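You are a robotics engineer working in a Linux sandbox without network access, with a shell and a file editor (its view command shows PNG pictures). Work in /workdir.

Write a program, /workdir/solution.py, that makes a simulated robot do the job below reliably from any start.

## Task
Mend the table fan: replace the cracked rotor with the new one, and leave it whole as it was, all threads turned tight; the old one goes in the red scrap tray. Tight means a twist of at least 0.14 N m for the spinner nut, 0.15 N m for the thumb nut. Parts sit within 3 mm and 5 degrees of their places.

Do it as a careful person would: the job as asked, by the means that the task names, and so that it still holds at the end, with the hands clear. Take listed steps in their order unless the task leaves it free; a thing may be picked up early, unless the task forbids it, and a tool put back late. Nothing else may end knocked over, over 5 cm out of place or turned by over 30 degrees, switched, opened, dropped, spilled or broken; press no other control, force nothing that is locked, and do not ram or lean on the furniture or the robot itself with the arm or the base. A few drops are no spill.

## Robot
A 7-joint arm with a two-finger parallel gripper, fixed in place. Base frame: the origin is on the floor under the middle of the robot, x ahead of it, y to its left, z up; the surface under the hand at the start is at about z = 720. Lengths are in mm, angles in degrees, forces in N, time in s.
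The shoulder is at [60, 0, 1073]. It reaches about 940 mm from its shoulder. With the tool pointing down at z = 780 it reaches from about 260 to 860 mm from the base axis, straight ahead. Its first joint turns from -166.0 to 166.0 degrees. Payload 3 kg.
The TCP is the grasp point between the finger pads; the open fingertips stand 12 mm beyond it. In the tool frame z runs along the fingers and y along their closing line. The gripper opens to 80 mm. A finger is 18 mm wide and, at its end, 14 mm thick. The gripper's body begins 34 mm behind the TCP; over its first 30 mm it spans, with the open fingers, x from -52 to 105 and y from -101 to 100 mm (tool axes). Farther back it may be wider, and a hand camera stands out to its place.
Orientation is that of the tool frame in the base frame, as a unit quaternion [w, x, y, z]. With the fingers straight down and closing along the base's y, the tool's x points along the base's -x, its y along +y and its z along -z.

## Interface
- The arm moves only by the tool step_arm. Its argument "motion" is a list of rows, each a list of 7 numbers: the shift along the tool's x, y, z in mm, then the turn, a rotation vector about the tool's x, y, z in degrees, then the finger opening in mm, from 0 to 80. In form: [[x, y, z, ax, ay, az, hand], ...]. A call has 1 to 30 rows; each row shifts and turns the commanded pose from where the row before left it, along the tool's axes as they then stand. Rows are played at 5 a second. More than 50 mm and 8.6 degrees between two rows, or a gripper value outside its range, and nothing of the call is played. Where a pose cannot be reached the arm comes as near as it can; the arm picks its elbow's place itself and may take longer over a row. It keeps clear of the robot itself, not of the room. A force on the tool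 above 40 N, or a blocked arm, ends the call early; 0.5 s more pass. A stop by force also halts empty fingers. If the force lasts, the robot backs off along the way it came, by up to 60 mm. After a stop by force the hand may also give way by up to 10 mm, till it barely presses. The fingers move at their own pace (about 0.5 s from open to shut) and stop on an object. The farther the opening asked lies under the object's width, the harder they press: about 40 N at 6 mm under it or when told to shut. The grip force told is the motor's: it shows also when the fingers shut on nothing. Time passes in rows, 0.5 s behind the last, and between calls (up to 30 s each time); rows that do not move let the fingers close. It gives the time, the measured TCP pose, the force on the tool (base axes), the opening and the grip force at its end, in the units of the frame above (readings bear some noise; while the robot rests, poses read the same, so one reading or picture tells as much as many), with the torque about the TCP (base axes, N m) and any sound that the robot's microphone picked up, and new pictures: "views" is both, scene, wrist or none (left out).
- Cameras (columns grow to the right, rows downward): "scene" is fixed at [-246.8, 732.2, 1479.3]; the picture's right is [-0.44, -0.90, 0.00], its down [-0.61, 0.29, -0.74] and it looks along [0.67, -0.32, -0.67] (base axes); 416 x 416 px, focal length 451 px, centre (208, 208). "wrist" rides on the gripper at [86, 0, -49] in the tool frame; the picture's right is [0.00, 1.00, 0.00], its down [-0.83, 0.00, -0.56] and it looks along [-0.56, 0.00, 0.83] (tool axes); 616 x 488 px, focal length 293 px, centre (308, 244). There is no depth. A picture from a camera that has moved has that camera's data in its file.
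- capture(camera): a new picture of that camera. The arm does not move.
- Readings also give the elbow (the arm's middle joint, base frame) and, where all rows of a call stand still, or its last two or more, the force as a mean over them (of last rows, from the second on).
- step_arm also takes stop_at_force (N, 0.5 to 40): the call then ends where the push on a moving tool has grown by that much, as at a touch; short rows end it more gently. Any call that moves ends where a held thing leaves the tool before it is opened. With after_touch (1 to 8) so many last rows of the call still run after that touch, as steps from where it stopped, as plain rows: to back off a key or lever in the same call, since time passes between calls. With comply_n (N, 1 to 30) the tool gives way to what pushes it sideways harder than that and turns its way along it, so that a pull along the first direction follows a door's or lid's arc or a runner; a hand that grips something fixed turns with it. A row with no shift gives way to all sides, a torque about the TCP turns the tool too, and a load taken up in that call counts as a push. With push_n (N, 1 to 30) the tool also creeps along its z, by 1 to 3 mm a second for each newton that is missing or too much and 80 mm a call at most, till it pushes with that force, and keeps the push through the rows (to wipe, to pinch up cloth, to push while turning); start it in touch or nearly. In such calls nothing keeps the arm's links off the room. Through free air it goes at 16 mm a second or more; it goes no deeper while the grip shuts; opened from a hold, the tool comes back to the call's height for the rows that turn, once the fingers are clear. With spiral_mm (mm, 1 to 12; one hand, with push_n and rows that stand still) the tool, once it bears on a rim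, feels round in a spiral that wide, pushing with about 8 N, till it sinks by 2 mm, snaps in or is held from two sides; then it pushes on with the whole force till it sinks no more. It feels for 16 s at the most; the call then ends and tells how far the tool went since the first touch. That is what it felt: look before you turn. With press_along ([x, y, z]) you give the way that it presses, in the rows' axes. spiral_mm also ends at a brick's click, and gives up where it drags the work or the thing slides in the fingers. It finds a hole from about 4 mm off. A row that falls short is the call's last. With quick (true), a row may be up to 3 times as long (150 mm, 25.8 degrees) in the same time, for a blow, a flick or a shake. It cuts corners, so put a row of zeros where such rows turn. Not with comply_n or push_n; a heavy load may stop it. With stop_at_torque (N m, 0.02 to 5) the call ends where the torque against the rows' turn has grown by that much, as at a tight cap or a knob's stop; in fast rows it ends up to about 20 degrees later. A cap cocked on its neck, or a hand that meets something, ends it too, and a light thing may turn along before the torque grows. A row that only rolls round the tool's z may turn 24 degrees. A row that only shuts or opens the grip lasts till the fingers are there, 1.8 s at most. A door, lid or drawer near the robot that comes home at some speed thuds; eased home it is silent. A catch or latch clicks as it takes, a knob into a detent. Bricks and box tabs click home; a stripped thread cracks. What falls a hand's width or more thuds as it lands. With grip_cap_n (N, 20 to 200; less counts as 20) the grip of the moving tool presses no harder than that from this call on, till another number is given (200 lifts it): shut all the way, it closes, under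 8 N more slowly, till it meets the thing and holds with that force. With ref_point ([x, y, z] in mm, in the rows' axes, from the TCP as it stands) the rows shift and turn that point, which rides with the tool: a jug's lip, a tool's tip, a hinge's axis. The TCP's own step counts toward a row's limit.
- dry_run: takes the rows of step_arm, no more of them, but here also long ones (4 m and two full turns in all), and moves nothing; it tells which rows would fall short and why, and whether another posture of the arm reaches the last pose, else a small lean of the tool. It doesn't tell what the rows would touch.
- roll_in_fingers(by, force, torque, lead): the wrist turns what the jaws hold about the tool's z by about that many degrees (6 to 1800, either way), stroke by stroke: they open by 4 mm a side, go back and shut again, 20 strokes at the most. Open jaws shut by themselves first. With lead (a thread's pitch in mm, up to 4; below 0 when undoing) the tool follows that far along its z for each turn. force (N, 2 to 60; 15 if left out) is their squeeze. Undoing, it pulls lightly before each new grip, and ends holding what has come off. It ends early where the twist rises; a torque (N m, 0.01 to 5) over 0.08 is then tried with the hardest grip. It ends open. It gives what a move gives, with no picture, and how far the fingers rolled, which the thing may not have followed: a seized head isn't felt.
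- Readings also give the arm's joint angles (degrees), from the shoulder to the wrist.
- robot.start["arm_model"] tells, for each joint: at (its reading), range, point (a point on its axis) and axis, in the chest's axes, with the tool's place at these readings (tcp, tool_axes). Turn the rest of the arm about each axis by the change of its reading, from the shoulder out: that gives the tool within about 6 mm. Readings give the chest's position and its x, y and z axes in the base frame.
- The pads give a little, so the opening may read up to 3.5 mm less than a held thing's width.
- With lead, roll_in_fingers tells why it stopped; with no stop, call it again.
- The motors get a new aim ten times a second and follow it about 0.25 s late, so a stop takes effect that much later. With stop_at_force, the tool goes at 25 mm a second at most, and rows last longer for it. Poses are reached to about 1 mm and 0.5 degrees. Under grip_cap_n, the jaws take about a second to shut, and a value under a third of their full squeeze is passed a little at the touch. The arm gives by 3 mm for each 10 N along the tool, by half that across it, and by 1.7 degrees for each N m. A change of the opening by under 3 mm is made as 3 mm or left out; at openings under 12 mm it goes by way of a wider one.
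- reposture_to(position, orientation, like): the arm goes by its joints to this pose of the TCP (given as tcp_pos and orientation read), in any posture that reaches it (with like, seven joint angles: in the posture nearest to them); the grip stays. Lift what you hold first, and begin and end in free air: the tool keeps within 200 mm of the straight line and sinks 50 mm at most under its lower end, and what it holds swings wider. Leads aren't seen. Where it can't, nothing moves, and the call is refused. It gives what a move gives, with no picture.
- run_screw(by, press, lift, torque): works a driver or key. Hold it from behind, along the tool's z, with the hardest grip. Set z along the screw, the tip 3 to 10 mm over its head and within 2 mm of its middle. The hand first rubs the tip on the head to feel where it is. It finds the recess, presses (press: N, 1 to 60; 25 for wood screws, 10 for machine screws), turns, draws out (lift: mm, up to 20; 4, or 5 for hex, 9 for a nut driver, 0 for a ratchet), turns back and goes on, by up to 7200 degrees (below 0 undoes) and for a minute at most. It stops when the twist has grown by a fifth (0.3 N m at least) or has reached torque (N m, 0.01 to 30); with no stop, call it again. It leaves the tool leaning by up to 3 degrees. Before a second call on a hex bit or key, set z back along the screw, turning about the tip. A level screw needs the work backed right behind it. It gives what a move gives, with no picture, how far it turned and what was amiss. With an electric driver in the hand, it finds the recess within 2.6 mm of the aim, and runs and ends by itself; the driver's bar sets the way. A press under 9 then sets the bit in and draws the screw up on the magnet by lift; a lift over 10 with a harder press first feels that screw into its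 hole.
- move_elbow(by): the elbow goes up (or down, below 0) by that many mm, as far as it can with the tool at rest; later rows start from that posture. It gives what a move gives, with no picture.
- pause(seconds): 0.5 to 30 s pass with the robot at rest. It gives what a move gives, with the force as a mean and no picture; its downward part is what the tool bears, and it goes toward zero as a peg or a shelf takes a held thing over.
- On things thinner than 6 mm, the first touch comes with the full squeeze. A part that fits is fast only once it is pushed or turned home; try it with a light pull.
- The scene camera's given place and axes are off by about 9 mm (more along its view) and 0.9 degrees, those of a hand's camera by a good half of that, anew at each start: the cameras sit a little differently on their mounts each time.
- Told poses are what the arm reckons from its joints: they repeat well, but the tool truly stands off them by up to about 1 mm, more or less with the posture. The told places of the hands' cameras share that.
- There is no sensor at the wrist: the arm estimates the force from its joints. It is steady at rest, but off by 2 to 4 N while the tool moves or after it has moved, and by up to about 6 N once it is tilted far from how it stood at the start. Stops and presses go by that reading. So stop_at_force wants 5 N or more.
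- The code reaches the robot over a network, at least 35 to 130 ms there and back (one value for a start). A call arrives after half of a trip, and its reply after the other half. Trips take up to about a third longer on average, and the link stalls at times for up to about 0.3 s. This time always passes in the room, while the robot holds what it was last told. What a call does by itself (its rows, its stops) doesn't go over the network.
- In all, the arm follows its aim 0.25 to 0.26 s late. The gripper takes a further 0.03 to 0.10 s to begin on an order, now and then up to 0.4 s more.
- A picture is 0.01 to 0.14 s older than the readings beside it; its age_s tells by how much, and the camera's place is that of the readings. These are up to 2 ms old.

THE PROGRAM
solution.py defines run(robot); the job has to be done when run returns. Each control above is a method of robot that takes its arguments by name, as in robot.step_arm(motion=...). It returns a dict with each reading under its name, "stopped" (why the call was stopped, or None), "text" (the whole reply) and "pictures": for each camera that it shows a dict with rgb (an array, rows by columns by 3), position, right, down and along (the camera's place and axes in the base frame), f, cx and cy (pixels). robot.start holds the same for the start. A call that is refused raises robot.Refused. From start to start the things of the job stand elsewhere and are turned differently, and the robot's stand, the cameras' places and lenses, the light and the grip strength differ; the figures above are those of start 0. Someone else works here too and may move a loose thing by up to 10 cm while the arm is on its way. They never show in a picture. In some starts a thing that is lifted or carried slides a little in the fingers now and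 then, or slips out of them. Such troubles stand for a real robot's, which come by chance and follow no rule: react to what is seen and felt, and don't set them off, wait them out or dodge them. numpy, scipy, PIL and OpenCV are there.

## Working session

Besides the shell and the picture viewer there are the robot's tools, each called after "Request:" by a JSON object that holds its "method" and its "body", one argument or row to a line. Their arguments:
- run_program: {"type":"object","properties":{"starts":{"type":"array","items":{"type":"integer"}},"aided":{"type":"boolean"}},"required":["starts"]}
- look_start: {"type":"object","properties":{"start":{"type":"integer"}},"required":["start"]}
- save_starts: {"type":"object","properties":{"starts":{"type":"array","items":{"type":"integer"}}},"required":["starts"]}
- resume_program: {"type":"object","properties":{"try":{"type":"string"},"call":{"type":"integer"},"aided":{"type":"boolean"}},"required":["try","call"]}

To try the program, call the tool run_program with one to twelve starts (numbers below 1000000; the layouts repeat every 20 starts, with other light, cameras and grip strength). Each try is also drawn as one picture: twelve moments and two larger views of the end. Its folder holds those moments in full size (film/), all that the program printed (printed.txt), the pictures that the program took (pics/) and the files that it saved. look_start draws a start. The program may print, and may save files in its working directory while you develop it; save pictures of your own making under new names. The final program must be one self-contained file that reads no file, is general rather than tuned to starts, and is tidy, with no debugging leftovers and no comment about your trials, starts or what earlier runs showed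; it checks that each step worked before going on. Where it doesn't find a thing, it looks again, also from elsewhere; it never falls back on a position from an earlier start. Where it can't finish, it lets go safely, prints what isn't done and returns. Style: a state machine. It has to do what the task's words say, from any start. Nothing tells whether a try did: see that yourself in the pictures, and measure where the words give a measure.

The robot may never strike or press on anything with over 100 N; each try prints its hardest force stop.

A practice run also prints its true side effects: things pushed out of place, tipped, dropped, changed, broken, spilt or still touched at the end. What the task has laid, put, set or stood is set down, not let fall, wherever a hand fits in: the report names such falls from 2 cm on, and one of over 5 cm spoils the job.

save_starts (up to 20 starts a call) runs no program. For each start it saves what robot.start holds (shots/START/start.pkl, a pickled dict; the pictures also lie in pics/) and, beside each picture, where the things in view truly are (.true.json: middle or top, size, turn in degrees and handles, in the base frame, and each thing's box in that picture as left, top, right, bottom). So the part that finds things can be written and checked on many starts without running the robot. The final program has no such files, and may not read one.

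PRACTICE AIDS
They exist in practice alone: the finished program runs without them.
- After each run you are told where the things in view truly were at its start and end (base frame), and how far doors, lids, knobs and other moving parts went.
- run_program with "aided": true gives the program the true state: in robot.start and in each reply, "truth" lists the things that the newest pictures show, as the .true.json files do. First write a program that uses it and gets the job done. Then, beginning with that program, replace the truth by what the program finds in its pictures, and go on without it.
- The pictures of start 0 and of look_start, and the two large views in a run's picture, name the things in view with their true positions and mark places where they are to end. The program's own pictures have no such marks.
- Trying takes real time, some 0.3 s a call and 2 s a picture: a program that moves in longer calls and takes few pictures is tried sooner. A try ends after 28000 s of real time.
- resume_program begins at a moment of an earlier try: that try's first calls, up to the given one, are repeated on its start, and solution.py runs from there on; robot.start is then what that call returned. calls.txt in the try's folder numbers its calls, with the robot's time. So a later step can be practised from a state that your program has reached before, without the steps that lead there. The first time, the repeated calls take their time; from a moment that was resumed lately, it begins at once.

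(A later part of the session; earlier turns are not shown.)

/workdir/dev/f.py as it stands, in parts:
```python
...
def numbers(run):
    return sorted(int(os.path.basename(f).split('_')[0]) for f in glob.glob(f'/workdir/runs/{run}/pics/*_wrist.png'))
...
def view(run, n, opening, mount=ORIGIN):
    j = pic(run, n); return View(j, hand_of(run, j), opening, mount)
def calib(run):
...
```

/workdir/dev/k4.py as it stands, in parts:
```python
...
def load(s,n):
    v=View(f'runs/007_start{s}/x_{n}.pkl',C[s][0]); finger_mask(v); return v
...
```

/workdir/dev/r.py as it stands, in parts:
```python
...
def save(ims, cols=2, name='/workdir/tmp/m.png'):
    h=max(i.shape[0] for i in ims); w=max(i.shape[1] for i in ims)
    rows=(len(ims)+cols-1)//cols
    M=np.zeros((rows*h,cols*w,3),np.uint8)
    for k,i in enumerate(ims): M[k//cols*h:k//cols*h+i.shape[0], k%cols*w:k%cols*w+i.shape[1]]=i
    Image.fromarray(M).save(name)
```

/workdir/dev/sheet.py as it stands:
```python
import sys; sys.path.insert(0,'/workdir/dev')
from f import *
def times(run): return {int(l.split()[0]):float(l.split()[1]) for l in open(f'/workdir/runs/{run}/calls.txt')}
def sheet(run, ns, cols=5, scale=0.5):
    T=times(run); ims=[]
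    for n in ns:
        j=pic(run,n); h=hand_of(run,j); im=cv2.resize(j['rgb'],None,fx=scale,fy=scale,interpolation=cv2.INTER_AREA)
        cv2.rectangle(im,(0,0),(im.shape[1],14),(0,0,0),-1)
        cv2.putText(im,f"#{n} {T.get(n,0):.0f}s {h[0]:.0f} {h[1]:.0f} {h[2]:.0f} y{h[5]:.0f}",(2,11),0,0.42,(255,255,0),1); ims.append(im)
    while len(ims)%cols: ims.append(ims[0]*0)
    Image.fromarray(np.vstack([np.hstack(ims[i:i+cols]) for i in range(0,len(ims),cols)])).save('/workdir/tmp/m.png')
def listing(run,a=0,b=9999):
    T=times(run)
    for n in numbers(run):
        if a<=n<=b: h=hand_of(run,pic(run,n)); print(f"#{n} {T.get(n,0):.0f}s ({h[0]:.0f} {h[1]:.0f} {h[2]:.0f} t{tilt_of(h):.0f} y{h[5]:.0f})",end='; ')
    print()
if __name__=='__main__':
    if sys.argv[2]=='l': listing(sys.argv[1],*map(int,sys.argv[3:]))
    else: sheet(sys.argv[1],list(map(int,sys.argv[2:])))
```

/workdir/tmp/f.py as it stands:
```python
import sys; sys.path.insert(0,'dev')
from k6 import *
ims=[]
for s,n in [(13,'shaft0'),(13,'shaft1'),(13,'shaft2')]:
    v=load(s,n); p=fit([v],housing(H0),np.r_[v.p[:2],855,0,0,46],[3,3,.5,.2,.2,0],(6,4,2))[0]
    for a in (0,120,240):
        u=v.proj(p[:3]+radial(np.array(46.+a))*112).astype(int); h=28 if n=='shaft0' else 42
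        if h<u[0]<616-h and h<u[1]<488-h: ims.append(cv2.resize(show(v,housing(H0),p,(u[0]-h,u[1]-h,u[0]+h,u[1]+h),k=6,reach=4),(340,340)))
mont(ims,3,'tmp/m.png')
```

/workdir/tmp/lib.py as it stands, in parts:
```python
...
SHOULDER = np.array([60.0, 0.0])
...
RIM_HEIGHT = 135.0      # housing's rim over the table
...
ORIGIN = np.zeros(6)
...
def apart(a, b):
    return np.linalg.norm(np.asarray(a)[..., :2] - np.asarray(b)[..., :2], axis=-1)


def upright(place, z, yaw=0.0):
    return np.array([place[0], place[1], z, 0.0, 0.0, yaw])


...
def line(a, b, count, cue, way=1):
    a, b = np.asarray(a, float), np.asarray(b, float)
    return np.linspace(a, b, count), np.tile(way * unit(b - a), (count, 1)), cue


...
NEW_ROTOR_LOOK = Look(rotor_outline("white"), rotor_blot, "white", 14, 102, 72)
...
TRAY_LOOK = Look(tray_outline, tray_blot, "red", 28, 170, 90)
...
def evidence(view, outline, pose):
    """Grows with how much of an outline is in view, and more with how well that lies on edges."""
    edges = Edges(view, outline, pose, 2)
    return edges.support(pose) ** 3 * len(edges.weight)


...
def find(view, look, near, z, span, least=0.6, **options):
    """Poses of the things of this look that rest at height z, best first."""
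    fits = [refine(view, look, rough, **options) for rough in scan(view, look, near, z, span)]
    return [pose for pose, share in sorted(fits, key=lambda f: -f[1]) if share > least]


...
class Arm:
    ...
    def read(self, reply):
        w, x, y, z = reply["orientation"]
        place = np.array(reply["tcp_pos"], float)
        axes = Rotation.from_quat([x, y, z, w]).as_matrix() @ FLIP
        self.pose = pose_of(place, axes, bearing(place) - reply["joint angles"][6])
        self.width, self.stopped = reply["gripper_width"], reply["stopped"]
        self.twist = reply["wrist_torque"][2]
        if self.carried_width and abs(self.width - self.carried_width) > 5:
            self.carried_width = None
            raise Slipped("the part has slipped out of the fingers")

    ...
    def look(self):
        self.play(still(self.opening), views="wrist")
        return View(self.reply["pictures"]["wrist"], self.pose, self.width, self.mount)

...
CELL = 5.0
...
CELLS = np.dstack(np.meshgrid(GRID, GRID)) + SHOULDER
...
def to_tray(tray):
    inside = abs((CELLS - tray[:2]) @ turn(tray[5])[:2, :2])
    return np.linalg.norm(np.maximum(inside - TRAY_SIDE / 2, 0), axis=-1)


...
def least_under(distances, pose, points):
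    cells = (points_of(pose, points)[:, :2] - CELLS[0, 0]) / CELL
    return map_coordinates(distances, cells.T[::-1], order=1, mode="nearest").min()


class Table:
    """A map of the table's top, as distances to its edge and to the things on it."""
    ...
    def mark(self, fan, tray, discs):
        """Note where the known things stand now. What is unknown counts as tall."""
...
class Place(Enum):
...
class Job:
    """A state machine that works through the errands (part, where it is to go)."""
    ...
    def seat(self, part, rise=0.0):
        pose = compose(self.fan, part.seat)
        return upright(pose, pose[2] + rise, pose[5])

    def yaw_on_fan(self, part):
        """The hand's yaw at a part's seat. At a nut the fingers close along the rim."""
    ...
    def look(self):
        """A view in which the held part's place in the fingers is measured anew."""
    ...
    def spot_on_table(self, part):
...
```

```bash
cd /workdir; python3 dev/sheet.py 021_start404 l 238 330; sed -n '195,204p;710,728p' runs/021_start404/calls.txt | tr '\n' ';'; echo; sed -n '80,91p' runs/021_start403/calls.txt | tr '\n' ';'; python3 dev/sheet.py 021_start404 $(python3 - <<'E'
import sys; sys.path.insert(0,'/workdir/dev')
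from f import *
print(*[n for n in numbers('021_start404') if 197<=n<=275][:30])
E
)
```

```text
#238 555s (629 376 1020 t0 y33); #241 558s (562 412 1021 t0 y39); #243 562s (653 267 1019 t0 y24); #245 563s (607 340 1020 t0 y32); #247 567s (756 139 1019 t0 y12); #249 571s (629 427 1019 t0 y37); #251 573s (720 264 1019 t0 y22); #254 583s (710 228 1020 t0 y19); #256 590s (745 58 1021 t0 y5); #258 596s (728 143 1019 t0 y12); #260 602s (448 477 923 t0 y106); #262 608s (448 479 893 t0 y106); #264 614s (448 478 893 t0 y106); #268 622s (448 479 952 t0 y106); #272 634s (34 745 812 t0 y106); #276 642s (35 746 758 t0 y106); #279 644s (35 746 810 t0 y106); #283 650s (448 479 923 t0 y74); #289 659s (449 479 863 t0 y96); #293 665s (449 478 863 t0 y-24); #295 669s (449 478 865 t0 y-24); #298 673s (447 477 865 t0 y-24); #300 677s (447 478 866 t0 y-24); #302 680s (447 478 867 t0 y-24); #305 685s (447 478 868 t1 y-24); #307 688s (447 477 869 t0 y-24); #310 691s (448 478 869 t0 y-24); #312 695s (447 478 870 t0 y-24); #315 698s (448 478 871 t0 y216); #317 701s (447 478 876 t0 y216); #320 705s (448 477 931 t0 y217); #324 710s (499 234 792 t0 y133); #327 714s (501 234 736 t0 y133); #330 716s (500 234 810 t0 y133); 
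195 476.1 s step_arm;196 477.1 s step_arm;197 477.9 s step_arm;198 483.4 s step_arm;199 484.1 s step_arm;200 485.5 s step_arm;201 486.3 s step_arm;202 487.2 s step_arm;203 488.0 s step_arm;204 494.6 s step_arm;710 1386.8 s step_arm;711 1387.6 s step_arm;712 1388.6 s step_arm;713 1389.3 s step_arm;714 1393.8 s step_arm;715 1395.1 s step_arm;716 1395.9 s step_arm;717 1397.2 s step_arm;718 1400.3 s step_arm;719 1401.7 s step_arm;720 1402.4 s step_arm;721 1404.6 s step_arm;722 1406.1 s step_arm;723 1407.3 s step_arm;724 1408.6 s step_arm;725 1411.6 s step_arm;726 1412.3 s step_arm;727 1415.1 s step_arm;728 1415.9 s step_arm;
80 188.2 s step_arm;81 191.0 s step_arm;82 191.8 s step_arm;83 193.2 s step_arm;84 194.0 s step_arm;85 195.0 s step_arm;86 195.8 s step_arm;87 202.1 s step_arm;88 202.9 s step_arm;89 207.4 s step_arm;90 208.2 s step_arm;91 209.7 s step_arm;
```

View /workdir/tmp/m.png

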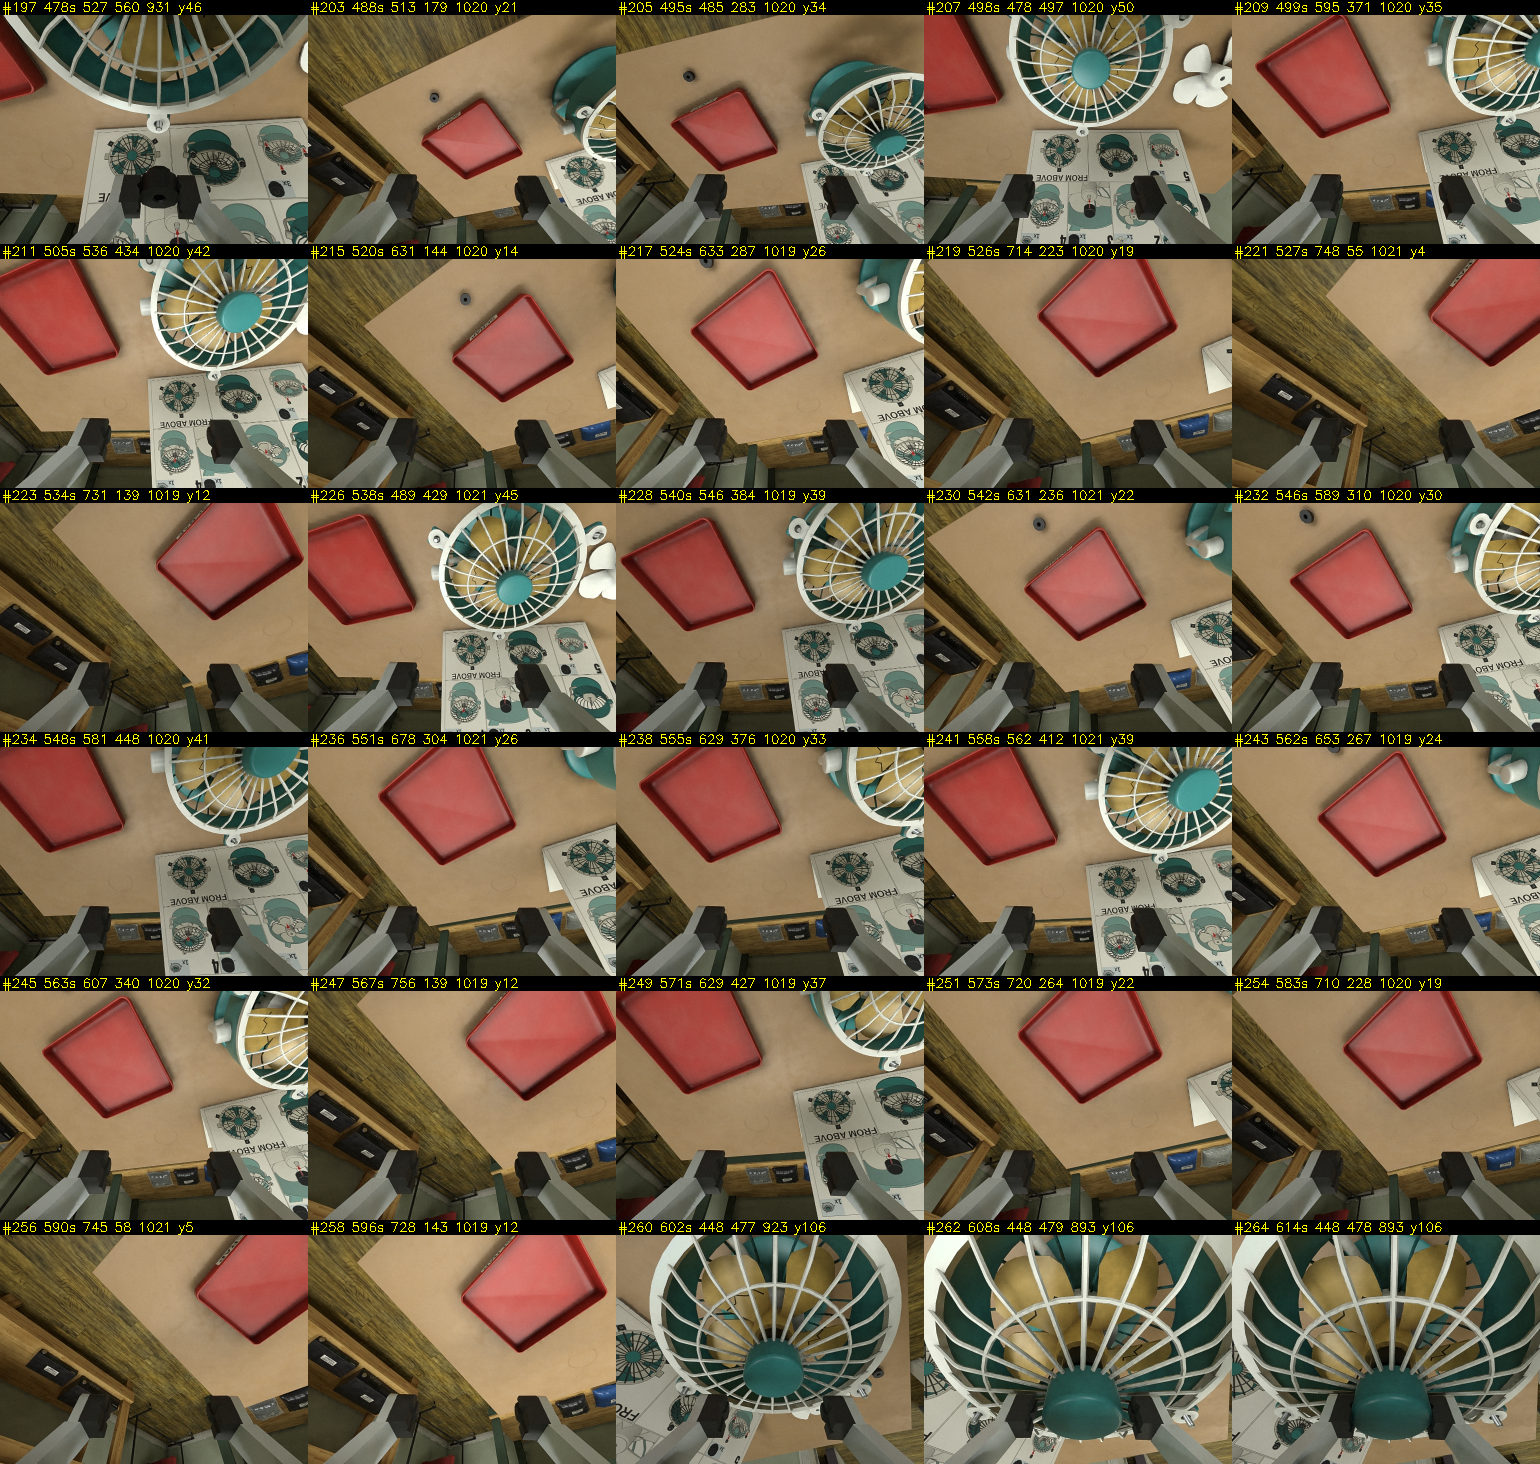

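```bash
cd /workdir; grep -l "Slipped the part" runs/*/log.txt | while read f; do echo "=== $f"; grep -n -B4 -A0 "Slipped the part" $f | cut -c1-210; done 2>/dev/null | head -150
```

```text
=== runs/011_start102/log.txt
1033-  #465 976s 1r [395.0 681.1 736.5  -0.1  -0.1  28.7] F [ 0.9 -0.4  0.2] Tz0.14 w20.7 ff41.5  
1034-  #466 976s LOOK167 [395.0 681.2 736.6  -0.1  -0.1  28.7] F [ 1.1 -0.5  0.4] Tz0.15 w20.7 ff40.6  
1035-      fit pick_up nut [  0.1  -0.0 -15.4   0.1   0.1 179.8] 0.95
1036-  #467 978s 5r [396.4 681.0 929.1  -0.1  -0.1  28.7] F [-0.7  1.3  1.0] Tz0.16 w0.0 ff31.7  STOP stopped in row 5: the held thing left the tool; the commanded pose is now t heard: thud
1037:!! pick_up: Slipped the part has slipped out of the fingers
=== runs/011_start110/log.txt
547-  #245 598s LOOK88 [375.4 406.9 846.2  -0.2  -0.1  97.4] F [ 2.7 -0.5  0.7] Tz-0.07 w41.4 ff39.8  
548-      fit pick_up  [ -0.2  -0.1 -38.0  -0.1  -0.4 -60.4] 0.64
549-  #246 600s 4rf [375.7 407.0 850.4  -0.1  -0.1  97.4] F [ 2.7 -0.9 -2.4] Tz-0.15 w41.4 ff39.5  
550-  #247 601s 11rf [375.4 405.8 862.6  -0.2  -0.0  97.4] F [ 2.3 -0.9 -1.5] Tz-0.14 w7.2 ff40.0  STOP stopped in row 4: the held thing left the tool; the commanded pose is now t
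551:!! pick_up: Slipped the part has slipped out of the fingers
=== runs/011_start111/log.txt
589-  #270 619s 1r [122.8 523.5 760.1  -0.1   0.2  45.0] F [-1.0 -1.6  0.9] Tz0.03 w43.5 ff32.3  
590-  #271 619s LOOK97 [122.8 523.5 760.1  -0.1   0.2  45.0] F [-1.1 -1.6  0.9] Tz0.03 w43.5 ff31.9  
591-      fit pick_up  [ -0.2   0.4 -39.7   0.1  -0.2  -6.4] 0.95
592-  #272 621s 5r [122.6 523.5 937.2  -0.1   0.1  45.0] F [0.7 1.3 1.8] Tz0.03 w0.0 ff25.4  STOP stopped in row 5: the held thing left the tool; the commanded pose is now t
593:!! pick_up: Slipped the part has slipped out of the fingers
=== runs/012_start211/log.txt
396-      fit pick_up grille [ -0.3   0.2 -38.1  -0.2   0.1 -60.1] 0.88
397-  #179 443s 4rf [341.6 370.8 897.5  -0.0   0.2 105.4] F [ 1.6  1.1 -2.4] Tz-0.01 w41.6 ff36.7  
398-  #180 445s 3rf [341.0 370.8 912.5  -0.0   0.2 105.4] F [-0.4  1.5  0.5] Tz0.15 w41.6 ff36.5  
399-  #181 446s 1r [340.6 371.0 952.6   0.3  -0.1 105.5] F [-0.5  0.0  0.2] Tz0.14 w0.0 ff29.2  STOP stopped in row 1: the held thing left the tool; the commanded pose is now t
400:!! pick_up: Slipped the part has slipped out of the fingers
=== runs/013_start2/log.txt
495-CHOOSE #213 rt2227 thumb nut HAND > TABLE
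496-SET_DOWN #213 rt2227 thumb nut HAND > TABLE
497-  #214 525s 1r [596.9 558.2 934.2   0.6   0.0  46.7] F [-0.2 -0.2 -0.4] Tz-0.03 w20.6 ff41.0 T(596 558 b914 y-111 t0) 
498-  #215 528s 12r [212.5 692.3 932.7   0.1  -0.2  46.6] F [ 0.2 -1.4  0.3] Tz-0.01 w0.0 ff31.6 T(337 642 b720 y7 t176) STOP stopped in row 10: the held thing left the tool; the commanded pose is now  heard: t
499:!! set_down: Slipped the part has slipped out of the fingers
=== runs/013_start9/log.txt
533-  #233 541s LOOK81 [540.2 163.0 790.6  -0.2  -0.2  83.8] F [-0.4  0.3 -0.5] Tz-0.03 w22.0 ff41.1 T(541 164 b775 y-102 t0) 
534-      fit best nut [  0.7   0.2 -15.5   0.1  -0.0   0.0] 1.00
535-      fit best nut [  0.7   0.2 -15.6   0.1  -0.0   0.0] 1.00
536-  #234 543s 10rf [544.7 165.4 755.1  -0.1  -0.9  83.8] F [-0.2  0.1  0.7] Tz0.0 w0.0 ff29.8 T(554 151 b716 y-133 t90) STOP stopped in row 10: the held thing left the tool; the commanded pose is now 
537:!! set_down: Slipped the part has slipped out of the fingers
=== runs/016_start14/log.txt
365-CHOOSE #159 rt1633 thumb nut HAND > TABLE
366-SET_DOWN #159 rt1633 thumb nut HAND > TABLE
367-  #160 429s 6r [264.5 650.2 931.1  -0.2  -0.1  45.3] F [1.5 0.3 1.1] Tz-0.18 w22.0 ff39.1 T(265 650 b914 y-91 t0) 
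368-  #161 430s 4r [265.0 650.3 792.4  -0.1   0.1  45.3] F [1.0 1.1 1.4] Tz0.02 w0.0 ff30.8 T(267 637 b717 y178 t60) STOP stopped in row 4: the held thing left the tool; the commanded pose is now t heard: thud
369:!! set_down: Slipped the part has slipped out of the fingers
=== runs/018_start1/log.txt
372-  #165 419s LOOK58 [725.2 284.2 792.2  -0.1   0.1  45.3] F [ 0.5 -0.1 -1.3] Tz0.07 w20.7 ff37.0 T(726 285 b774 y-160 t1) 
373-      fit look nut [  0.9   0.3 -16.8   0.0  -0.3   0.4] 1.00
374-      fit look nut [  0.9   0.3 -16.8   0.0  -0.3   0.4] 1.00
375-  #166 422s 10rf [725.7 284.8 748.6  -0.1   0.1  45.3] F [ 0.0 -0.3 -0.5] Tz-0.11 w0.0 ff28.7 T(728 284 b720 y-159 t0) STOP stopped in row 10: the held thing left the tool; the commanded pose is now 
376:!! set_down: Slipped the part has slipped out of the fingers
--
636-  #309 647s 1r [ 34.1 548.5 758.1  -0.0   0.1  45.0] F [-1.0  0.6  0.0] Tz0.08 w42.1 ff36.9 T(34 549 b720 y85 t0) 
637-  #310 647s LOOK110 [ 34.1 548.5 758.1  -0.0   0.1  45.0] F [-0.9  0.7 -0.1] Tz0.09 w42.1 ff37.2 T(34 549 b720 y85 t0) 
638-      fit pick_up  [ -0.0   0.4 -38.1  -0.1  -0.1 -21.9] 0.98
639-  #311 649s 5r [ 34.1 548.3 926.7  -0.2   0.2  45.0] F [ 0.3  1.4 -0.3] Tz0.09 w0.0 ff24.9 T(25 528 b718 y77 t2) STOP stopped in row 5: the held thing left the tool; the commanded pose is now t heard: thud
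640:!! pick_up: Slipped the part has slipped out of the fingers
=== runs/018_start13/log.txt
365-      fit look nut [  0.2   0.3 -16.2   0.2   0.2  -0.3] 0.91
366-CHOOSE #160 rt2371 thumb nut HAND > TABLE
367-SET_DOWN #160 rt2371 thumb nut HAND > TABLE
368-  #161 416s 5r [354.7 621.1 930.8   0.0  -0.1  19.3] F [-0.2  2.1  0.2] Tz-0.06 w0.0 ff25.9 T(304 583 b714 y-147 t47) STOP stopped in row 5: the held thing left the tool; the commanded pose is now t heard: 
369:!! set_down: Slipped the part has slipped out of the fingers
=== runs/018_start14/log.txt
254-  #113 298s LOOK41 [685.4  -6.3 791.6  -0.1  -0.1 105.0] F [ 1.5 -0.2  0.1] Tz0.03 w21.7 ff38.5 T(685 -7 b775 y-109 t0) 
255-      fit look nut [ -0.7   0.2 -16.3   0.1  -0.1 180.1] 0.76
256-      fit look nut [ -0.6   0.2 -16.3   0.1  -0.1 180.1] 0.76
257-  #114 300s 10rf [685.0  -5.3 773.7   0.0   0.0 105.0] F [1.9 0.2 0.8] Tz0.0 w0.0 ff30.5 T(685 -6 b720 y-100 t0) STOP stopped in row 4: the held thing left the tool; the commanded pose is now t
258:!! set_down: Slipped the part has slipped out of the fingers
--
376-      fit look nut [  1.0   0.2 -17.2  -0.0  -0.1   0.0] 1.00
377-CHOOSE #166 rt2539 thumb nut HAND > TABLE
378-SET_DOWN #166 rt2539 thumb nut HAND > TABLE
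379-  #167 438s 6r [276.2 638.6 931.1  -0.4  -0.2  45.0] F [ 2.3 -2.0 -0.2] Tz0.1 w0.0 ff30.4 T(316 609 b719 y-72 t7) STOP stopped in row 6: the held thing left the tool; the commanded pose is now t heard: thud
380:!! set_down: Slipped the part has slipped out of the fingers
=== runs/018_start9/log.txt
551-  #247 568s LOOK88 [411.8 369.9 845.8   0.2   0.2  91.5] F [-1.0  1.1  0.6] Tz0.07 w42.5 ff40.7 T(412 370 b808 y-45 t0) 
552-      fit pick_up  [ -0.1   0.1 -38.0  -0.2   0.1 -54.3] 0.65
553-  #248 569s 4rf [411.9 369.5 850.3   0.2   0.2  91.5] F [-0.5  1.0 -0.8] Tz-0.02 w42.5 ff40.9 T(412 370 b812 y-45 t0) 
554-  #249 571s 11rf [411.8 369.9 885.0   0.3   0.2  91.5] F [ 0.0 -0.8  0.0] Tz0.02 w0.0 ff30.0 T(412 370 b806 y-47 t2) STOP stopped in row 8: the held thing left the tool; the commanded pose is now t
555:!! pick_up: Slipped the part has slipped out of the fingers
=== runs/019_start5/log.txt
595-      fit pick_up  [  1.3  -0.0 -38.6   0.2  -0.2 -58.4] 0.65
596-  #277 637s 4rf [412.6 438.5 851.5   0.0   0.0  96.3] F [ 0.6  0.8 -1.8] Tz-0.09 w42.0 ff34.0 T(412 440 b813 y-45 t0) 
597-  #278 640s 10rf [413.6 438.5 901.7   0.0  -0.2  96.3] F [-1.0  1.0 -2.4] Tz0.01 w42.0 ff33.8 T(413 440 b863 y-45 t0) 
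598-  #279 641s 2r [413.5 438.1 952.2   0.2  -0.2  96.3] F [-0.8  1.4 -1.0] Tz0.05 w31.8 ff0.0 T(413 440 b808 y-48 t0) STOP stopped in row 2: the held thing left the tool; the commanded pose is now t
599:!! pick_up: Slipped the part has slipped out of the fingers
=== runs/020_start14/log.txt
628-      fit pick_up  [ -9.1  -0.2 -36.6   0.1  14.7  98.0] 0.73
629-  #299 666s 1r [335.6 425.7 876.8  18.1  12.8 -36.6] F [ 1.2 -0.1 -3.2] Tz-0.01 w43.4 ff38.4 T(333 428 b791 y122 t37) 
630-  #300 669s 12rf [335.7 425.4 936.7  18.1  12.8 -36.6] F [-0.5 -0.8 -1.6] Tz0.1 w43.4 ff38.5 T(333 428 b850 y122 t37) 
631-  #301 670s 2r [ 335.4  426.6 1004.1   18.0   12.9  -36.5] F [1.1 0.2 2.2] Tz0.14 w0.0 ff26.9 T(352 414 b789 y71 t34) STOP stopped in row 2: the held thing left the tool; the commanded pose is now t heard: 
632:!! pick_up: Slipped the part has slipped out of the fingers
```

```bash
cd /workdir; python3 - <<'E'
import glob,re,numpy as np
for f in sorted(glob.glob('runs/*/log.txt')):
    if f.split('/')[1][:3] not in ('011','012','013','016','018','019','020'): continue
    prev=None; part=''; askew=False
    for l in open(f):
        if l.startswith('PICK_UP'): part=l.strip().split(' ',3)[3]; prev=None
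        m=re.match(r'\s+fit (pick_up|look|best) \w* ?\[(.*)\] ([\d.]+)',l)
        if m and float(m[3])>0.55:
            p=np.array(m[2].split(),float)
            if abs(p[2])>60 or p[2]>-8: continue
            if m[1]=='pick_up': prev=p
            elif prev is not None and (abs(p[2]-prev[2])>2 or np.hypot(*(p[3:5]-prev[3:5]))>2.5 or abs(p[0]-prev[0])>2.5):
                print(f.split('/')[1],part,prev,p,m[3]); prev=p
E
```

```text
011_start102 spinner nut TABLE > FAN [ -0.4  -0.  -18.3   0.1   0.1 -46.1] [ -0.8  -0.1 -22.6   0.1   0.1 -46.1] 0.56
011_start102 thumb nut TABLE > FAN [ -1.1  -0.1 -15.6   0.1   0.1 -29.1] [ -0.8   0.3 -17.8   0.1   0.1 -29.1] 0.65
011_start110 spinner nut TABLE > FAN [  0.2   0.2 -17.7   0.3  -0.2 -52. ] [  1.   -0.2 -20.6   0.3  -0.2 -52. ] 0.58
011_start111 spinner nut TABLE > FAN [ -0.2   0.5 -17.1   0.1  -0.1 -52.8] [  0.5  -0.4 -20.8   0.1  -0.1 -52.8] 0.56
011_start111 grille TABLE > FAN [  0.1   0.1 -38.3   0.   -0.  -59.9] [  0.1   0.5 -46.4   0.1   0.  -62.4] 0.82
011_start117 grille FAN > TABLE [ -0.5   0.2 -38.1  -0.1   0.1 -59.9] [ -0.4   0.  -43.1   0.    0.2 -61.5] 0.85
011_start117 grille TABLE > FAN [  0.1   0.  -38.7  -0.1  -0.1 -61.4] [  0.    0.1 -42.   -0.1  -0.  -61.9] 0.82
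011_start118 cracked rotor FAN > TRAY [  0.7   0.1 -38.9   0.4  -0.2 -59.9] [  0.2  -0.2 -41.4   0.    0.4 -61.1] 0.90
011_start118 thumb nut TABLE > FAN [ -0.1  -0.1 -16.1  -0.3   0.   -0.1] [ -0.1  -0.  -21.   -0.3   0.   -0.1] 0.85
012_start200 spinner nut TABLE > FAN [   0.2   -0.3  -16.7    0.3    0.  -163.5] [   0.6   -0.3  -20.5    0.3    0.  -163.5] 0.60
012_start203 thumb nut LOOSE > TABLE [ -0.2  -0.1 -15.6   0.2  -0.1  -0.2] [ -0.4   0.1 -17.9   0.2  -0.1  -0.2] 0.89
012_start210 thumb nut LOOSE > TABLE [ -0.2  -0.2 -15.3  -0.   -0.2 179.9] [ -0.5  -0.3 -17.4  -0.   -0.2 179.9] 0.95
012_start210 grille TABLE > FAN [  0.4  -0.3 -38.1  -0.2   0.  -59.7] [  0.2  -0.5 -41.3  -0.   -0.  -61.4] 0.82
012_start210 thumb nut TABLE > FAN [  0.7   0.1 -16.3  -0.1  -0.3  -0.2] [  0.7  -0.  -22.6  -0.1  -0.3  -0.2] 1.00
012_start211 grille FAN > TABLE [  0.    0.4 -38.   -0.    0.1 -59.8] [ -0.    0.1 -42.   -0.1   0.1 -61.8] 0.85
012_start211 thumb nut TABLE > FAN [  0.1   0.1 -16.3   0.2  -0.1   0.1] [ -0.1   0.1 -18.7   0.2  -0.1   0.1] 0.89
012_start214 grille FAN > TABLE [ -1.1   0.1 -38.1  -0.   -0.  -59.6] [ -1.    0.4 -43.4   0.    0.  -61.8] 0.88
012_start214 cracked rotor FAN > TRAY [ -0.1   0.3 -38.5   0.5  -0.3 -61. ] [  0.1   0.3 -41.   -0.1  -0.2 -61.6] 0.88
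012_start214 spinner nut TABLE > FAN [   1.1    0.   -17.    -0.2   -0.2 -171.1] [ 1.700e+00 -1.000e-01 -2.150e+01 -2.000e-01 -2.000e-01 -1.711e+02] 0.58
012_start216 cracked rotor FAN > TRAY [  0.5   0.2 -37.4   0.   -0.3 -48. ] [ -4.9   0.3 -37.1   0.7   9.2 -48.7] 0.85
012_start216 spinner nut TABLE > FAN [-0.000e+00  1.000e-01 -1.660e+01 -2.000e-01 -2.000e-01 -1.617e+02] [   0.6   -0.2  -20.8   -0.2   -0.2 -161.7] 0.58
013_start17 thumb nut LOOSE > TABLE [  0.2  -0.1 -15.7  -0.3  -0.2  -0.2] [  0.   -0.  -17.8  -0.3  -0.2  -0.2] 0.73
013_start17 grille FAN > TABLE [  0.5   0.2 -39.2   0.3   0.1 -59.9] [  0.4   0.1 -43.6   0.1   0.3 -61.7] 0.88
013_start2 thumb nut LOOSE > TABLE [ -0.4  -0.3 -16.1  -0.1   0.    0. ] [ -0.2  -0.2 -19.6  -0.1   0.    0. ] 0.96
016_start10 thumb nut LOOSE > TABLE [-1.00e-01 -1.00e-01 -1.58e+01 -1.00e-01 -1.00e-01  1.80e+02] [-0.00e+00  1.00e-01 -1.97e+01 -1.00e-01 -1.00e-01  1.80e+02] 1.00
016_start10 grille FAN > TABLE [ -0.4  -0.2 -38.5  -0.1  -0.4 -60. ] [ -0.4  -0.2 -41.9  -0.   -0.4 -61.6] 0.86
016_start6 spinner nut TABLE > FAN [  -0.6    0.3  -15.8    0.2    0.  -157.9] [  -0.3    0.2  -20.2    0.2    0.  -157.9] 0.59
018_start1 grille TABLE > FAN [ -0.    0.1 -37.6  -0.1   0.1  18.4] [ -0.4   0.1 -41.9  -0.    0.2  21.3] 0.77
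018_start13 new rotor TABLE > FAN [ -0.5   0.5 -38.9  -0.    0.1 -10.4] [  6.8   0.1 -37.9  -0.5 -13.4 -11.2] 0.77
018_start13 new rotor TABLE > FAN [  0.6   0.1 -38.9   0.2   0.2 -11.7] [  6.6  -0.5 -38.3  -1.3 -10.9 -16.4] 0.67
018_start14 new rotor TABLE > FAN [  0.4   0.1 -38.2  -0.   -0.2 -15.6] [ 10.4  -0.4 -37.1  -0.6 -19.9 -25.4] 0.90
018_start2 thumb nut LOOSE > TABLE [  0.    0.1 -15.5   0.1  -0.2   0.1] [ -0.1   0.2 -18.7   0.1  -0.2   0.1] 0.98
018_start6 thumb nut LOOSE > TABLE [  1.4   0.2 -14.7   0.   -0.1  -0.2] [  1.4  -0.1 -16.8   0.   -0.1  -0.2] 0.67
018_start7 new rotor TABLE > FAN [ -1.    0.3 -38.4   0.4   0.1  -3.2] [ 12.6   1.4 -35.1   3.1 -26.2   1.4] 0.59
018_start7 new rotor TABLE > FAN [ -0.5   0.  -38.4  -0.2   0.1   1.6] [  5.7   0.1 -37.3   0.9 -12.8   3.1] 0.61
018_start7 new rotor TABLE > FAN [  5.7   0.1 -37.3   0.9 -12.8   3.1] [ 11.7   1.1 -36.4   1.9 -24.6  10.3] 0.81
018_start7 new rotor TABLE > FAN [ 11.7   1.1 -36.4   1.9 -24.6  10.3] [ 12.7   1.1 -35.7   1.5 -27.8  10.7] 0.80
018_start7 new rotor TABLE > FAN [ 12.7   1.1 -35.7   1.5 -27.8  10.7] [ 14.8   0.6 -34.9   1.2 -31.2  10.9] 0.85
018_start7 new rotor TABLE > FAN [ 14.8   0.6 -34.9   1.2 -31.2  10.9] [ 15.8   0.3 -34.1   1.2 -34.1  11. ] 0.81
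018_start9 new rotor TABLE > FAN [  0.3   0.1 -38.2  -0.4   0.3 -12.7] [ 14.5  -0.3 -34.6  -0.6 -25.8 -16.1] 0.58
018_start9 new rotor TABLE > FAN [ -0.5   0.4 -38.3   0.1   0.2 -16. ] [  9.2  -0.2 -36.9  -1.3 -18.9 -19.1] 0.70
018_start9 new rotor TABLE > FAN [  9.2  -0.2 -36.9  -1.3 -18.9 -19.1] [ 14.3   0.6 -35.    0.2 -28.4 -21.6] 0.75
018_start9 new rotor TABLE > FAN [ 14.3   0.6 -35.    0.2 -28.4 -21.6] [ 15.8   1.  -33.3   1.5 -33.  -23.3] 0.76
018_start9 new rotor TABLE > FAN [ 15.8   1.  -33.3   1.5 -33.  -23.3] [ 18.3   1.8 -32.3   2.3 -37.2 -24.1] 0.80
018_start9 new rotor TABLE > FAN [ 18.3   1.8 -32.3   2.3 -37.2 -24.1] [ 19.4   1.4 -31.6   2.4 -39.8 -24.3] 0.81
018_start9 new rotor TABLE > FAN [ -0.2   0.3 -38.2   0.4   0.5 -25. ] [ -2.3   0.7 -42.   -0.1   0.2 -25.5] 0.57
019_start10 thumb nut LOOSE > TABLE [  0.1  -0.3 -16.3   0.2  -0.2   0.2] [ -0.2   0.1 -18.8   0.2  -0.2   0.2] 1.00
019_start10 cracked rotor ASKEW > TRAY [  0.1   0.  -38.   -0.   -0.1 -63.5] [  0.3   0.1 -41.1   0.1  -0.2 -61.7] 0.94
019_start13 spinner nut TABLE > FAN [-4.000e-01 -3.000e-01 -1.690e+01  1.000e-01  1.000e-01 -1.556e+02] [ 3.000e-01 -3.000e-01 -2.110e+01  1.000e-01  1.000e-01 -1.556e+02] 0.63
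019_start13 grille ASKEW > FAN [  0.3   0.2 -38.6   0.3  -0.1  49.8] [  0.3   0.1 -41.2  -0.    0.   47.5] 0.64
019_start13 grille TABLE > FAN [  0.7   0.3 -37.8   0.1  -0.2  46. ] [  0.8   0.1 -44.    0.   -0.2  45.6] 0.89
019_start2 thumb nut LOOSE > TABLE [ 2.00e-01 -1.00e-01 -1.65e+01  4.00e-01  2.00e-01  1.80e+02] [  0.4  -0.  -18.8   0.4   0.2 180. ] 0.89
020_start14 grille FAN > TABLE [  0.7   0.3 -38.7  -0.   -0.1 -59.3] [  0.8   0.2 -41.5   0.1  -0.  -61.4] 0.87
020_start14 cracked rotor FAN > TRAY [ -0.5   0.2 -38.7  -0.   -0.3 -59.3] [ -0.6  -0.7 -41.   -0.   -0.2 -61.6] 0.93
020_start16 cracked rotor ASKEW > TRAY [ -0.9   0.  -37.6   0.2   0.  -68. ] [ -6.3  -0.6 -36.8  -1.8  10.2 -65.6] 0.92
020_start2 spinner nut TABLE > FAN [ 7.00e-01  3.00e-01 -1.77e+01  1.00e-01  1.00e-01 -1.65e+02] [ 1.10e+00  3.00e-01 -2.12e+01  1.00e-01  1.00e-01 -1.65e+02] 0.63
020_start6 thumb nut LOOSE > TABLE [ -0.3  -0.  -15.7   0.3   0.1   0.3] [ -0.2   0.1 -17.8   0.3   0.1   0.3] 0.95
```

```bash
cd /workdir; cat > dev/maps.py <<'E'
"""Rebuild the survey of clean-build runs and pickle (mount, fan, tray, rotor, table)."""
import sys, pickle; sys.path.insert(0,'/workdir/dev')
from f import *
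def survey(run):
    mount,fan,err=calib(run); views=[]; wide=[]
    for n in numbers(run)[2:16]:
        v=view(run,n,80,mount)
        if v.hand[2]>1100: wide.append(v)
        elif wide: break
        else: views.append(v)
    z=fan[2]-RIM_HEIGHT
    def clearest(look):
        found=[(v,p) for v in wide for p in find(v,look,fan,z,480,0.7)]
        return max(found,key=lambda f:evidence(f[0],look.outline,f[1]))[1]
    tray,rotor=clearest(TRAY_LOOK),clearest(NEW_ROTOR_LOOK)
    T=Table(views+wide,fan,tray,rotor)
    pickle.dump(dict(mount=mount,fan=fan,tray=tray,rotor=rotor,to_edge=T.to_edge,to_unknown=T.to_unknown),open(f'/workdir/tmp/map_{run}.pkl','wb'))
    print(run,err.round(2),fan,tray[:2],rotor[:2],flush=True)
for r in sys.argv[1:]: survey(r)
E
(python3 dev/maps.py 021_start40{0,1,2,3,4,5} & python3 dev/maps.py 021_start40{6,7,8,9} 021_start41{0,1}; wait)
```

```text
021_start400 0.14 [485.   441.14 854.91  -0.03   0.03  44.94] [699.07 226.  ] [299.81 679.59]
021_start406 0.14 [483.07 371.41 854.53  -0.07   0.09  44.85] [725.99 151.28] [374.99 613.36]
021_start407 0.14 [307.97 407.48 855.     0.13   0.03  45.03] [494.79 201.57] [ 56.9  692.08]
021_start401 0.15 [342.98 371.34 855.66   0.09   0.02  44.98] [592.89 158.01] [ 36.35 549.17]
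021_start408 0.19 [448.41 477.2  854.8   -0.11   0.05  45.07] [619.08 272.91] [239.2  674.01]
021_start402 0.09 [519.81 477.54 854.65   0.03   0.02  44.96] [725.42 247.15] [242.66 702.37]
021_start409 0.18 [413.26 370.79 854.36  -0.01   0.15  45.09] [745.62 236.06] [129.81 593.55]
021_start403 0.15 [484.87 441.62 854.83   0.03   0.01  45.06] [695.99 252.59] [332.46 638.54]
021_start410 0.18 [378.72 406.06 855.17   0.01   0.04  44.82] [658.97 202.62] [146.43 575.55]
021_start404 0.12 [447.98 477.96 855.04   0.06   0.1   45.01] [714.71 283.89] [263.5  699.25]
021_start411 0.17 [342.87 370.58 855.12  -0.     0.01  44.88] [619.65 230.14] [124.48 521.56]
021_start405 0.12 [412.99 441.81 854.96   0.     0.09  45.07] [703.   272.63] [225.68 588.02]
```

```bash
cd /workdir; cat > dev/plan.py <<'E'
"""Spots that the planner picks on the saved maps."""
import sys, pickle, glob; sys.path.insert(0,'/workdir/tmp')
from lib import *
from PIL import Image
class R:
    start=dict(orientation=[0,0,1,0],tcp_pos=[359,325,1059],gripper_width=80,stopped=None,wrist_torque=[0,0,0]); start['joint angles']=[0]*7
def job(f):
    m=pickle.load(open(f,'rb')); J=Job(R()); T=Table.__new__(Table); T.to_edge,T.to_unknown=m['to_edge'],m['to_unknown']
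    J.table,J.fan,J.tray,J.rim_z=T,m['fan'],m['tray'],m['fan'][2]; J.new_rotor.pose=m['rotor']; T.mark(J.fan,J.tray,[]); return J
def px(p): return tuple(int(x) for x in ((p[0]+200)/3,(1050-p[1])/3))
def base(J):
    T=J.table; X,Y=np.meshgrid(np.arange(400)*3-200,1050-np.arange(400)*3); c=[(Y-CELLS[0,0,1])/CELL,(X-CELLS[0,0,0])/CELL]
    g=lambda a: map_coordinates(a,c,order=1,mode='constant')
    im=np.zeros((400,400,3),np.uint8); im[g(T.to_edge)>0]=(200,170,130); im[(g(T.to_unknown)<=0)&(g(T.to_edge)>0)]=(110,110,110); im[g(to_tray(J.tray)+1e-3)<0.5]=(200,50,50); im[g(T.to_edge)<=0]=0
    cv2.circle(im,px(J.fan),104//3,(0,150,150),-1); cv2.circle(im,px(J.new_rotor.pose),88//3,(255,255,255),-1); cv2.circle(im,px(SHOULDER),780//3,(90,90,255),1)
    return im
def lay_out(J):
    for part in (*J.nuts,J.grille,J.spinner):
        J.held=np.array([0,0,-part.grip,0,0,-60.]); J.arm.pose=upright(J.seat(part),930,J.yaw_on_fan(part))
        spot,yaw=J.spot_on_table(part); part.pose,part.place,part.hand_yaw=spot,Place.TABLE,yaw
if __name__=='__main__':
    ims=[]
    for f in sorted(glob.glob('/workdir/tmp/map_*.pkl')):
        J=job(f); im=base(J); lay_out(J); out=[]
        for part in (*J.nuts,J.grille,J.spinner):
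            cv2.line(im,px(J.seat(part)),px(part.pose),(0,0,160),1); cv2.circle(im,px(part.pose),int(part.radius/3),(0,0,0),-1 if part.thread else 1)
            out.append(f"{least_under(J.table.to_edge,part.pose,[ORIGIN[:3]]):4.0f}/{apart(part.pose,J.seat(part)):3.0f}/{apart(part.pose,SHOULDER):3.0f}")
        print(f[-7:-4],*out); cv2.putText(im,f[-7:-4],(5,390),0,0.6,(255,255,0)); ims.append(im)
    Image.fromarray(np.vstack([np.hstack(ims[i:i+4]) for i in range(0,12,4)])).save('/workdir/tmp/m.png')
E
python3 dev/plan.py
```

```text
400   70/166/554   56/132/511   74/406/599   65/520/700   53/232/509
401   60/124/418   49/172/367  259/349/728  193/427/755  228/248/586
402   67/145/584   42/119/532  236/239/758   63/541/740   70/505/735
403   67/164/549   67/316/628   53/427/579   86/446/676   53/232/509
404   67/168/578   60/135/499   67/438/575   91/492/745   60/323/530
405  236/290/752   67/161/471   77/398/517   88/469/691  109/408/584
406   56/123/452   67/135/502  189/409/746   88/380/562   49/310/520
407   67/168/495   74/386/505  291/238/662   88/519/703  144/242/542
408   60/130/546  151/358/762   70/463/670   84/520/671  140/443/751
409   67/144/452   67/141/438  245/243/617   88/418/565  137/242/508
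410  267/215/688   67/166/429  245/353/738   88/518/700   67/357/472
411   67/310/572   60/130/426  167/340/765  143/462/750   49/303/460
```

View /workdir/tmp/m.png

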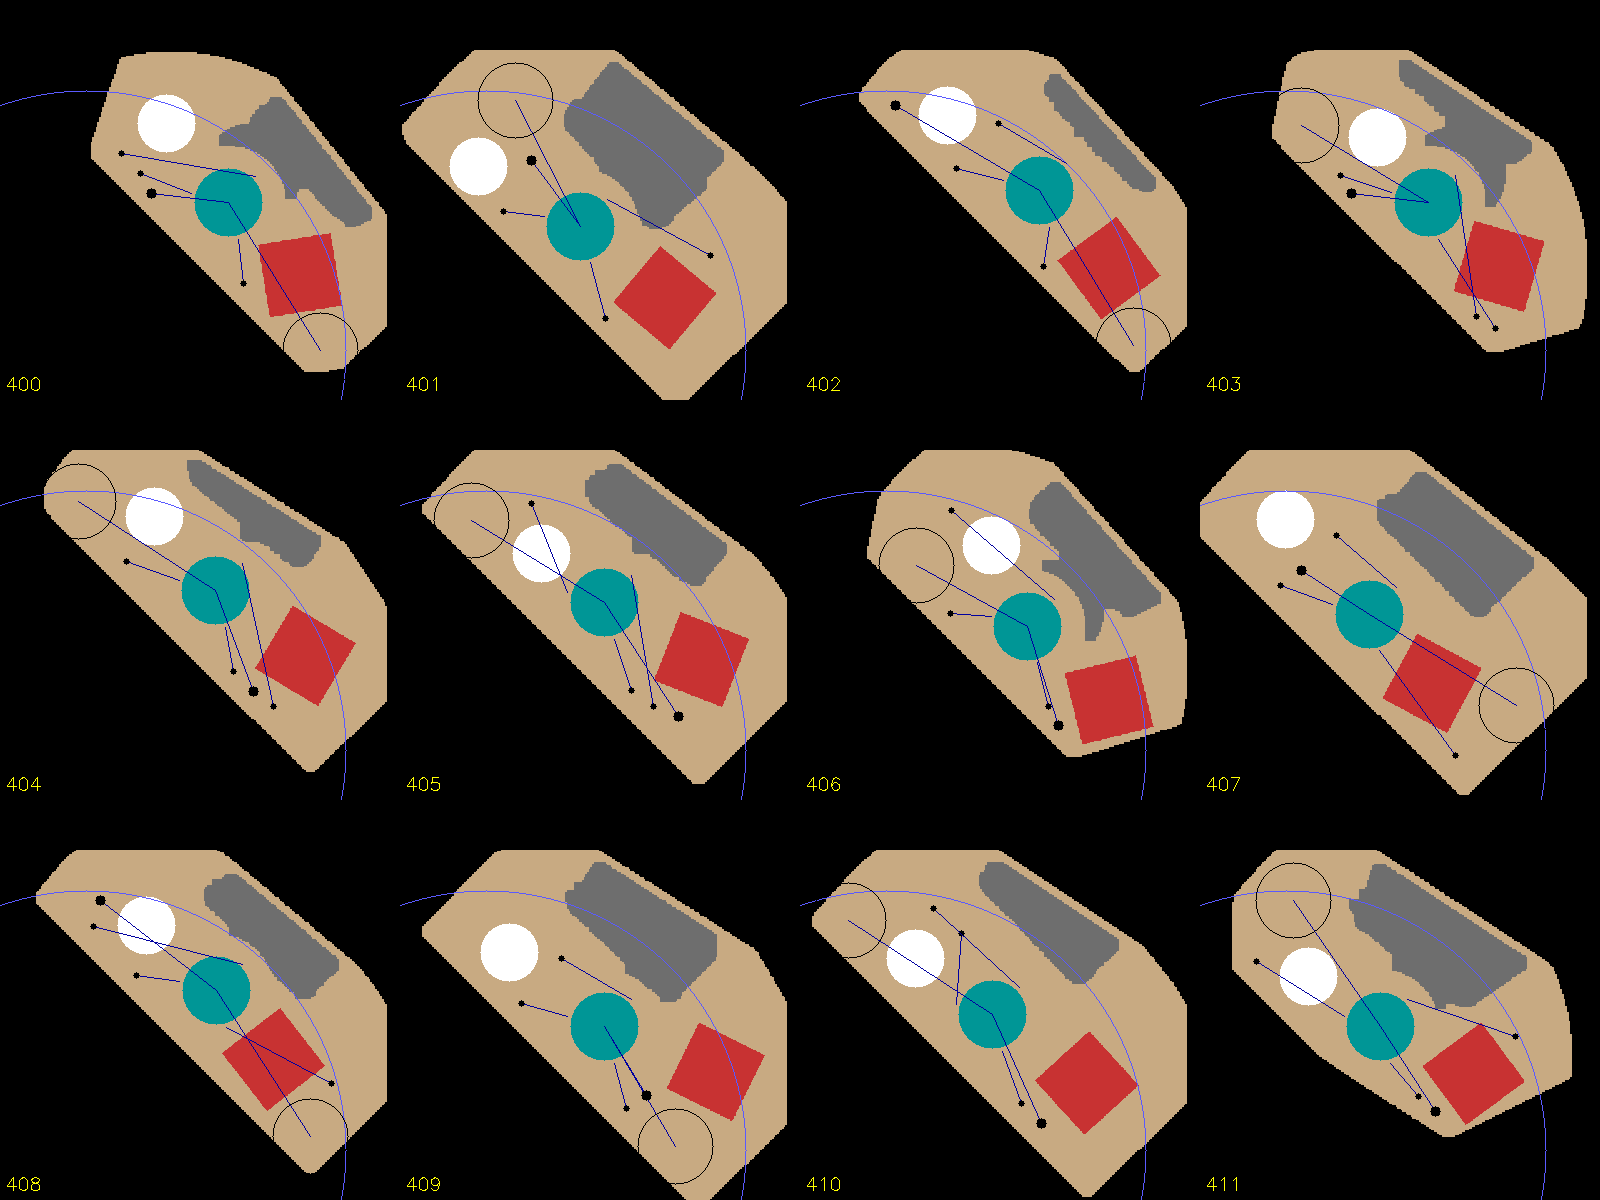

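```bash
cd /workdir; grep -h "INJECT" runs/01[3-6]*/printed.txt | cut -c1-220 | head -70; sed -n 1,40p dev/drop3.py; grep -n "attitude" runs/011_start102/log.txt | head -3
```

```text
INJECT 1 thumb nut #82 188s
INJECT 2 thumb nut #176 369s
INJECT near thumb nut #325 671s
INJECT near thumb nut #81 186s
INJECT 1 thumb nut #134 291s
INJECT 2 thumb nut #210 444s
INJECT 2 thumb nut #79 181s
INJECT near thumb nut #194 407s
INJECT 1 thumb nut #246 512s
INJECT 1 thumb nut #81 186s
INJECT 2 thumb nut #156 335s
INJECT near thumb nut #238 494s
INJECT near thumb nut #84 204s
INJECT 1 thumb nut #152 341s
INJECT 2 thumb nut #296 647s
INJECT near thumb nut #81 200s
INJECT 2 thumb nut #79 185s
INJECT 2 thumb nut #82 195s
INJECT near thumb nut #197 432s
INJECT 2 spinner nut #246 571s
INJECT 1 spinner nut #366 810s
INJECT near spinner nut #515 1110s
INJECT 1 spinner nut #250 596s
INJECT 1 spinner nut #248 594s
INJECT 1 spinner nut #249 581s
INJECT 2 spinner nut #259 606s
INJECT 2 spinner nut #243 570s
INJECT 1 spinner nut #259 602s
INJECT near spinner nut #269 622s
INJECT 2 spinner nut #247 574s
INJECT 1 spinner nut #263 605s
INJECT near spinner nut #273 625s

# ---- fault injection (practice only): strand parts and let SEARCH / RESCUE recover
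_rng = np.random.default_rng()
_put_on = Job.put_on
_MODES = {}
def _true(self, part):
    T = [t for t in self.arm.reply.get('truth') or [] if t['name'] == part.name and t['centre'][2] < 780]
    return [(np.round(t['centre']).tolist(), t['tilt'], round(apart(t['centre'], self.fan))) for t in T]
def _inject(self):
    part, arm = self.part, self.arm
    if not _MODES.get(part):
        print('RECOVERED', part.name, f"{arm.reply['time_s']:.0f}s"); return _put_on(self)
    mode = _MODES[part].pop(0); self.setbacks = part.rescues = 0
    print('INJECT', mode, part.name, f"#{_N[0]} {arm.reply['time_s']:.0f}s")
    self.mark_table(part)
    if mode == 'near':
        for _ in range(100):
            p = self.fan[:3] + _rng.uniform(128, 170) * radial(bearing(self.fan) + 180 + _rng.uniform(-100, 100))
            if least_under(self.table.to_edge, upright(p, 0), [ORIGIN[:3]]) > 70 and least_under(to_tray(self.tray), upright(p, 0), [ORIGIN[:3]]) > 25: break
        arm.travel(upright(p, self.cruise_z, mid_roll(p)), self.cruise_z)
        arm.grip(part.width + 6)
    else:
        spot = upright(self.table.spot(95, self.fan, True), self.table_z)
        self.stoop(self.stooped(spot, self.table.roomier_yaw(spot, bearing(spot) + 90, LEAN_PRINT), 0))
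        arm.grip(part.width + 12)
        for _ in range(mode): self.tip_up(part, LEANS[::-1] if _rng.random() < 0.5 and mode == 1 else LEANS)
        self.straighten()
        arm.look(); print('   lies', _true(self, part))
    raise Slipped('injected')
Job.put_on = _inject
_rescue = Job.rescue
def _prescue(self):
    n = _N[0]
    s = _rescue(self)
    print(f'   rescue #{n} ->', s.name, self.part.place.name); return s
Job.rescue = _prescue
_examine = Job.examine
def _pexamine(self, part):
    t = _examine(self, part); print('   examine', t, part.pose, _true(self, part)); return t
Job.examine = _pexamine
```

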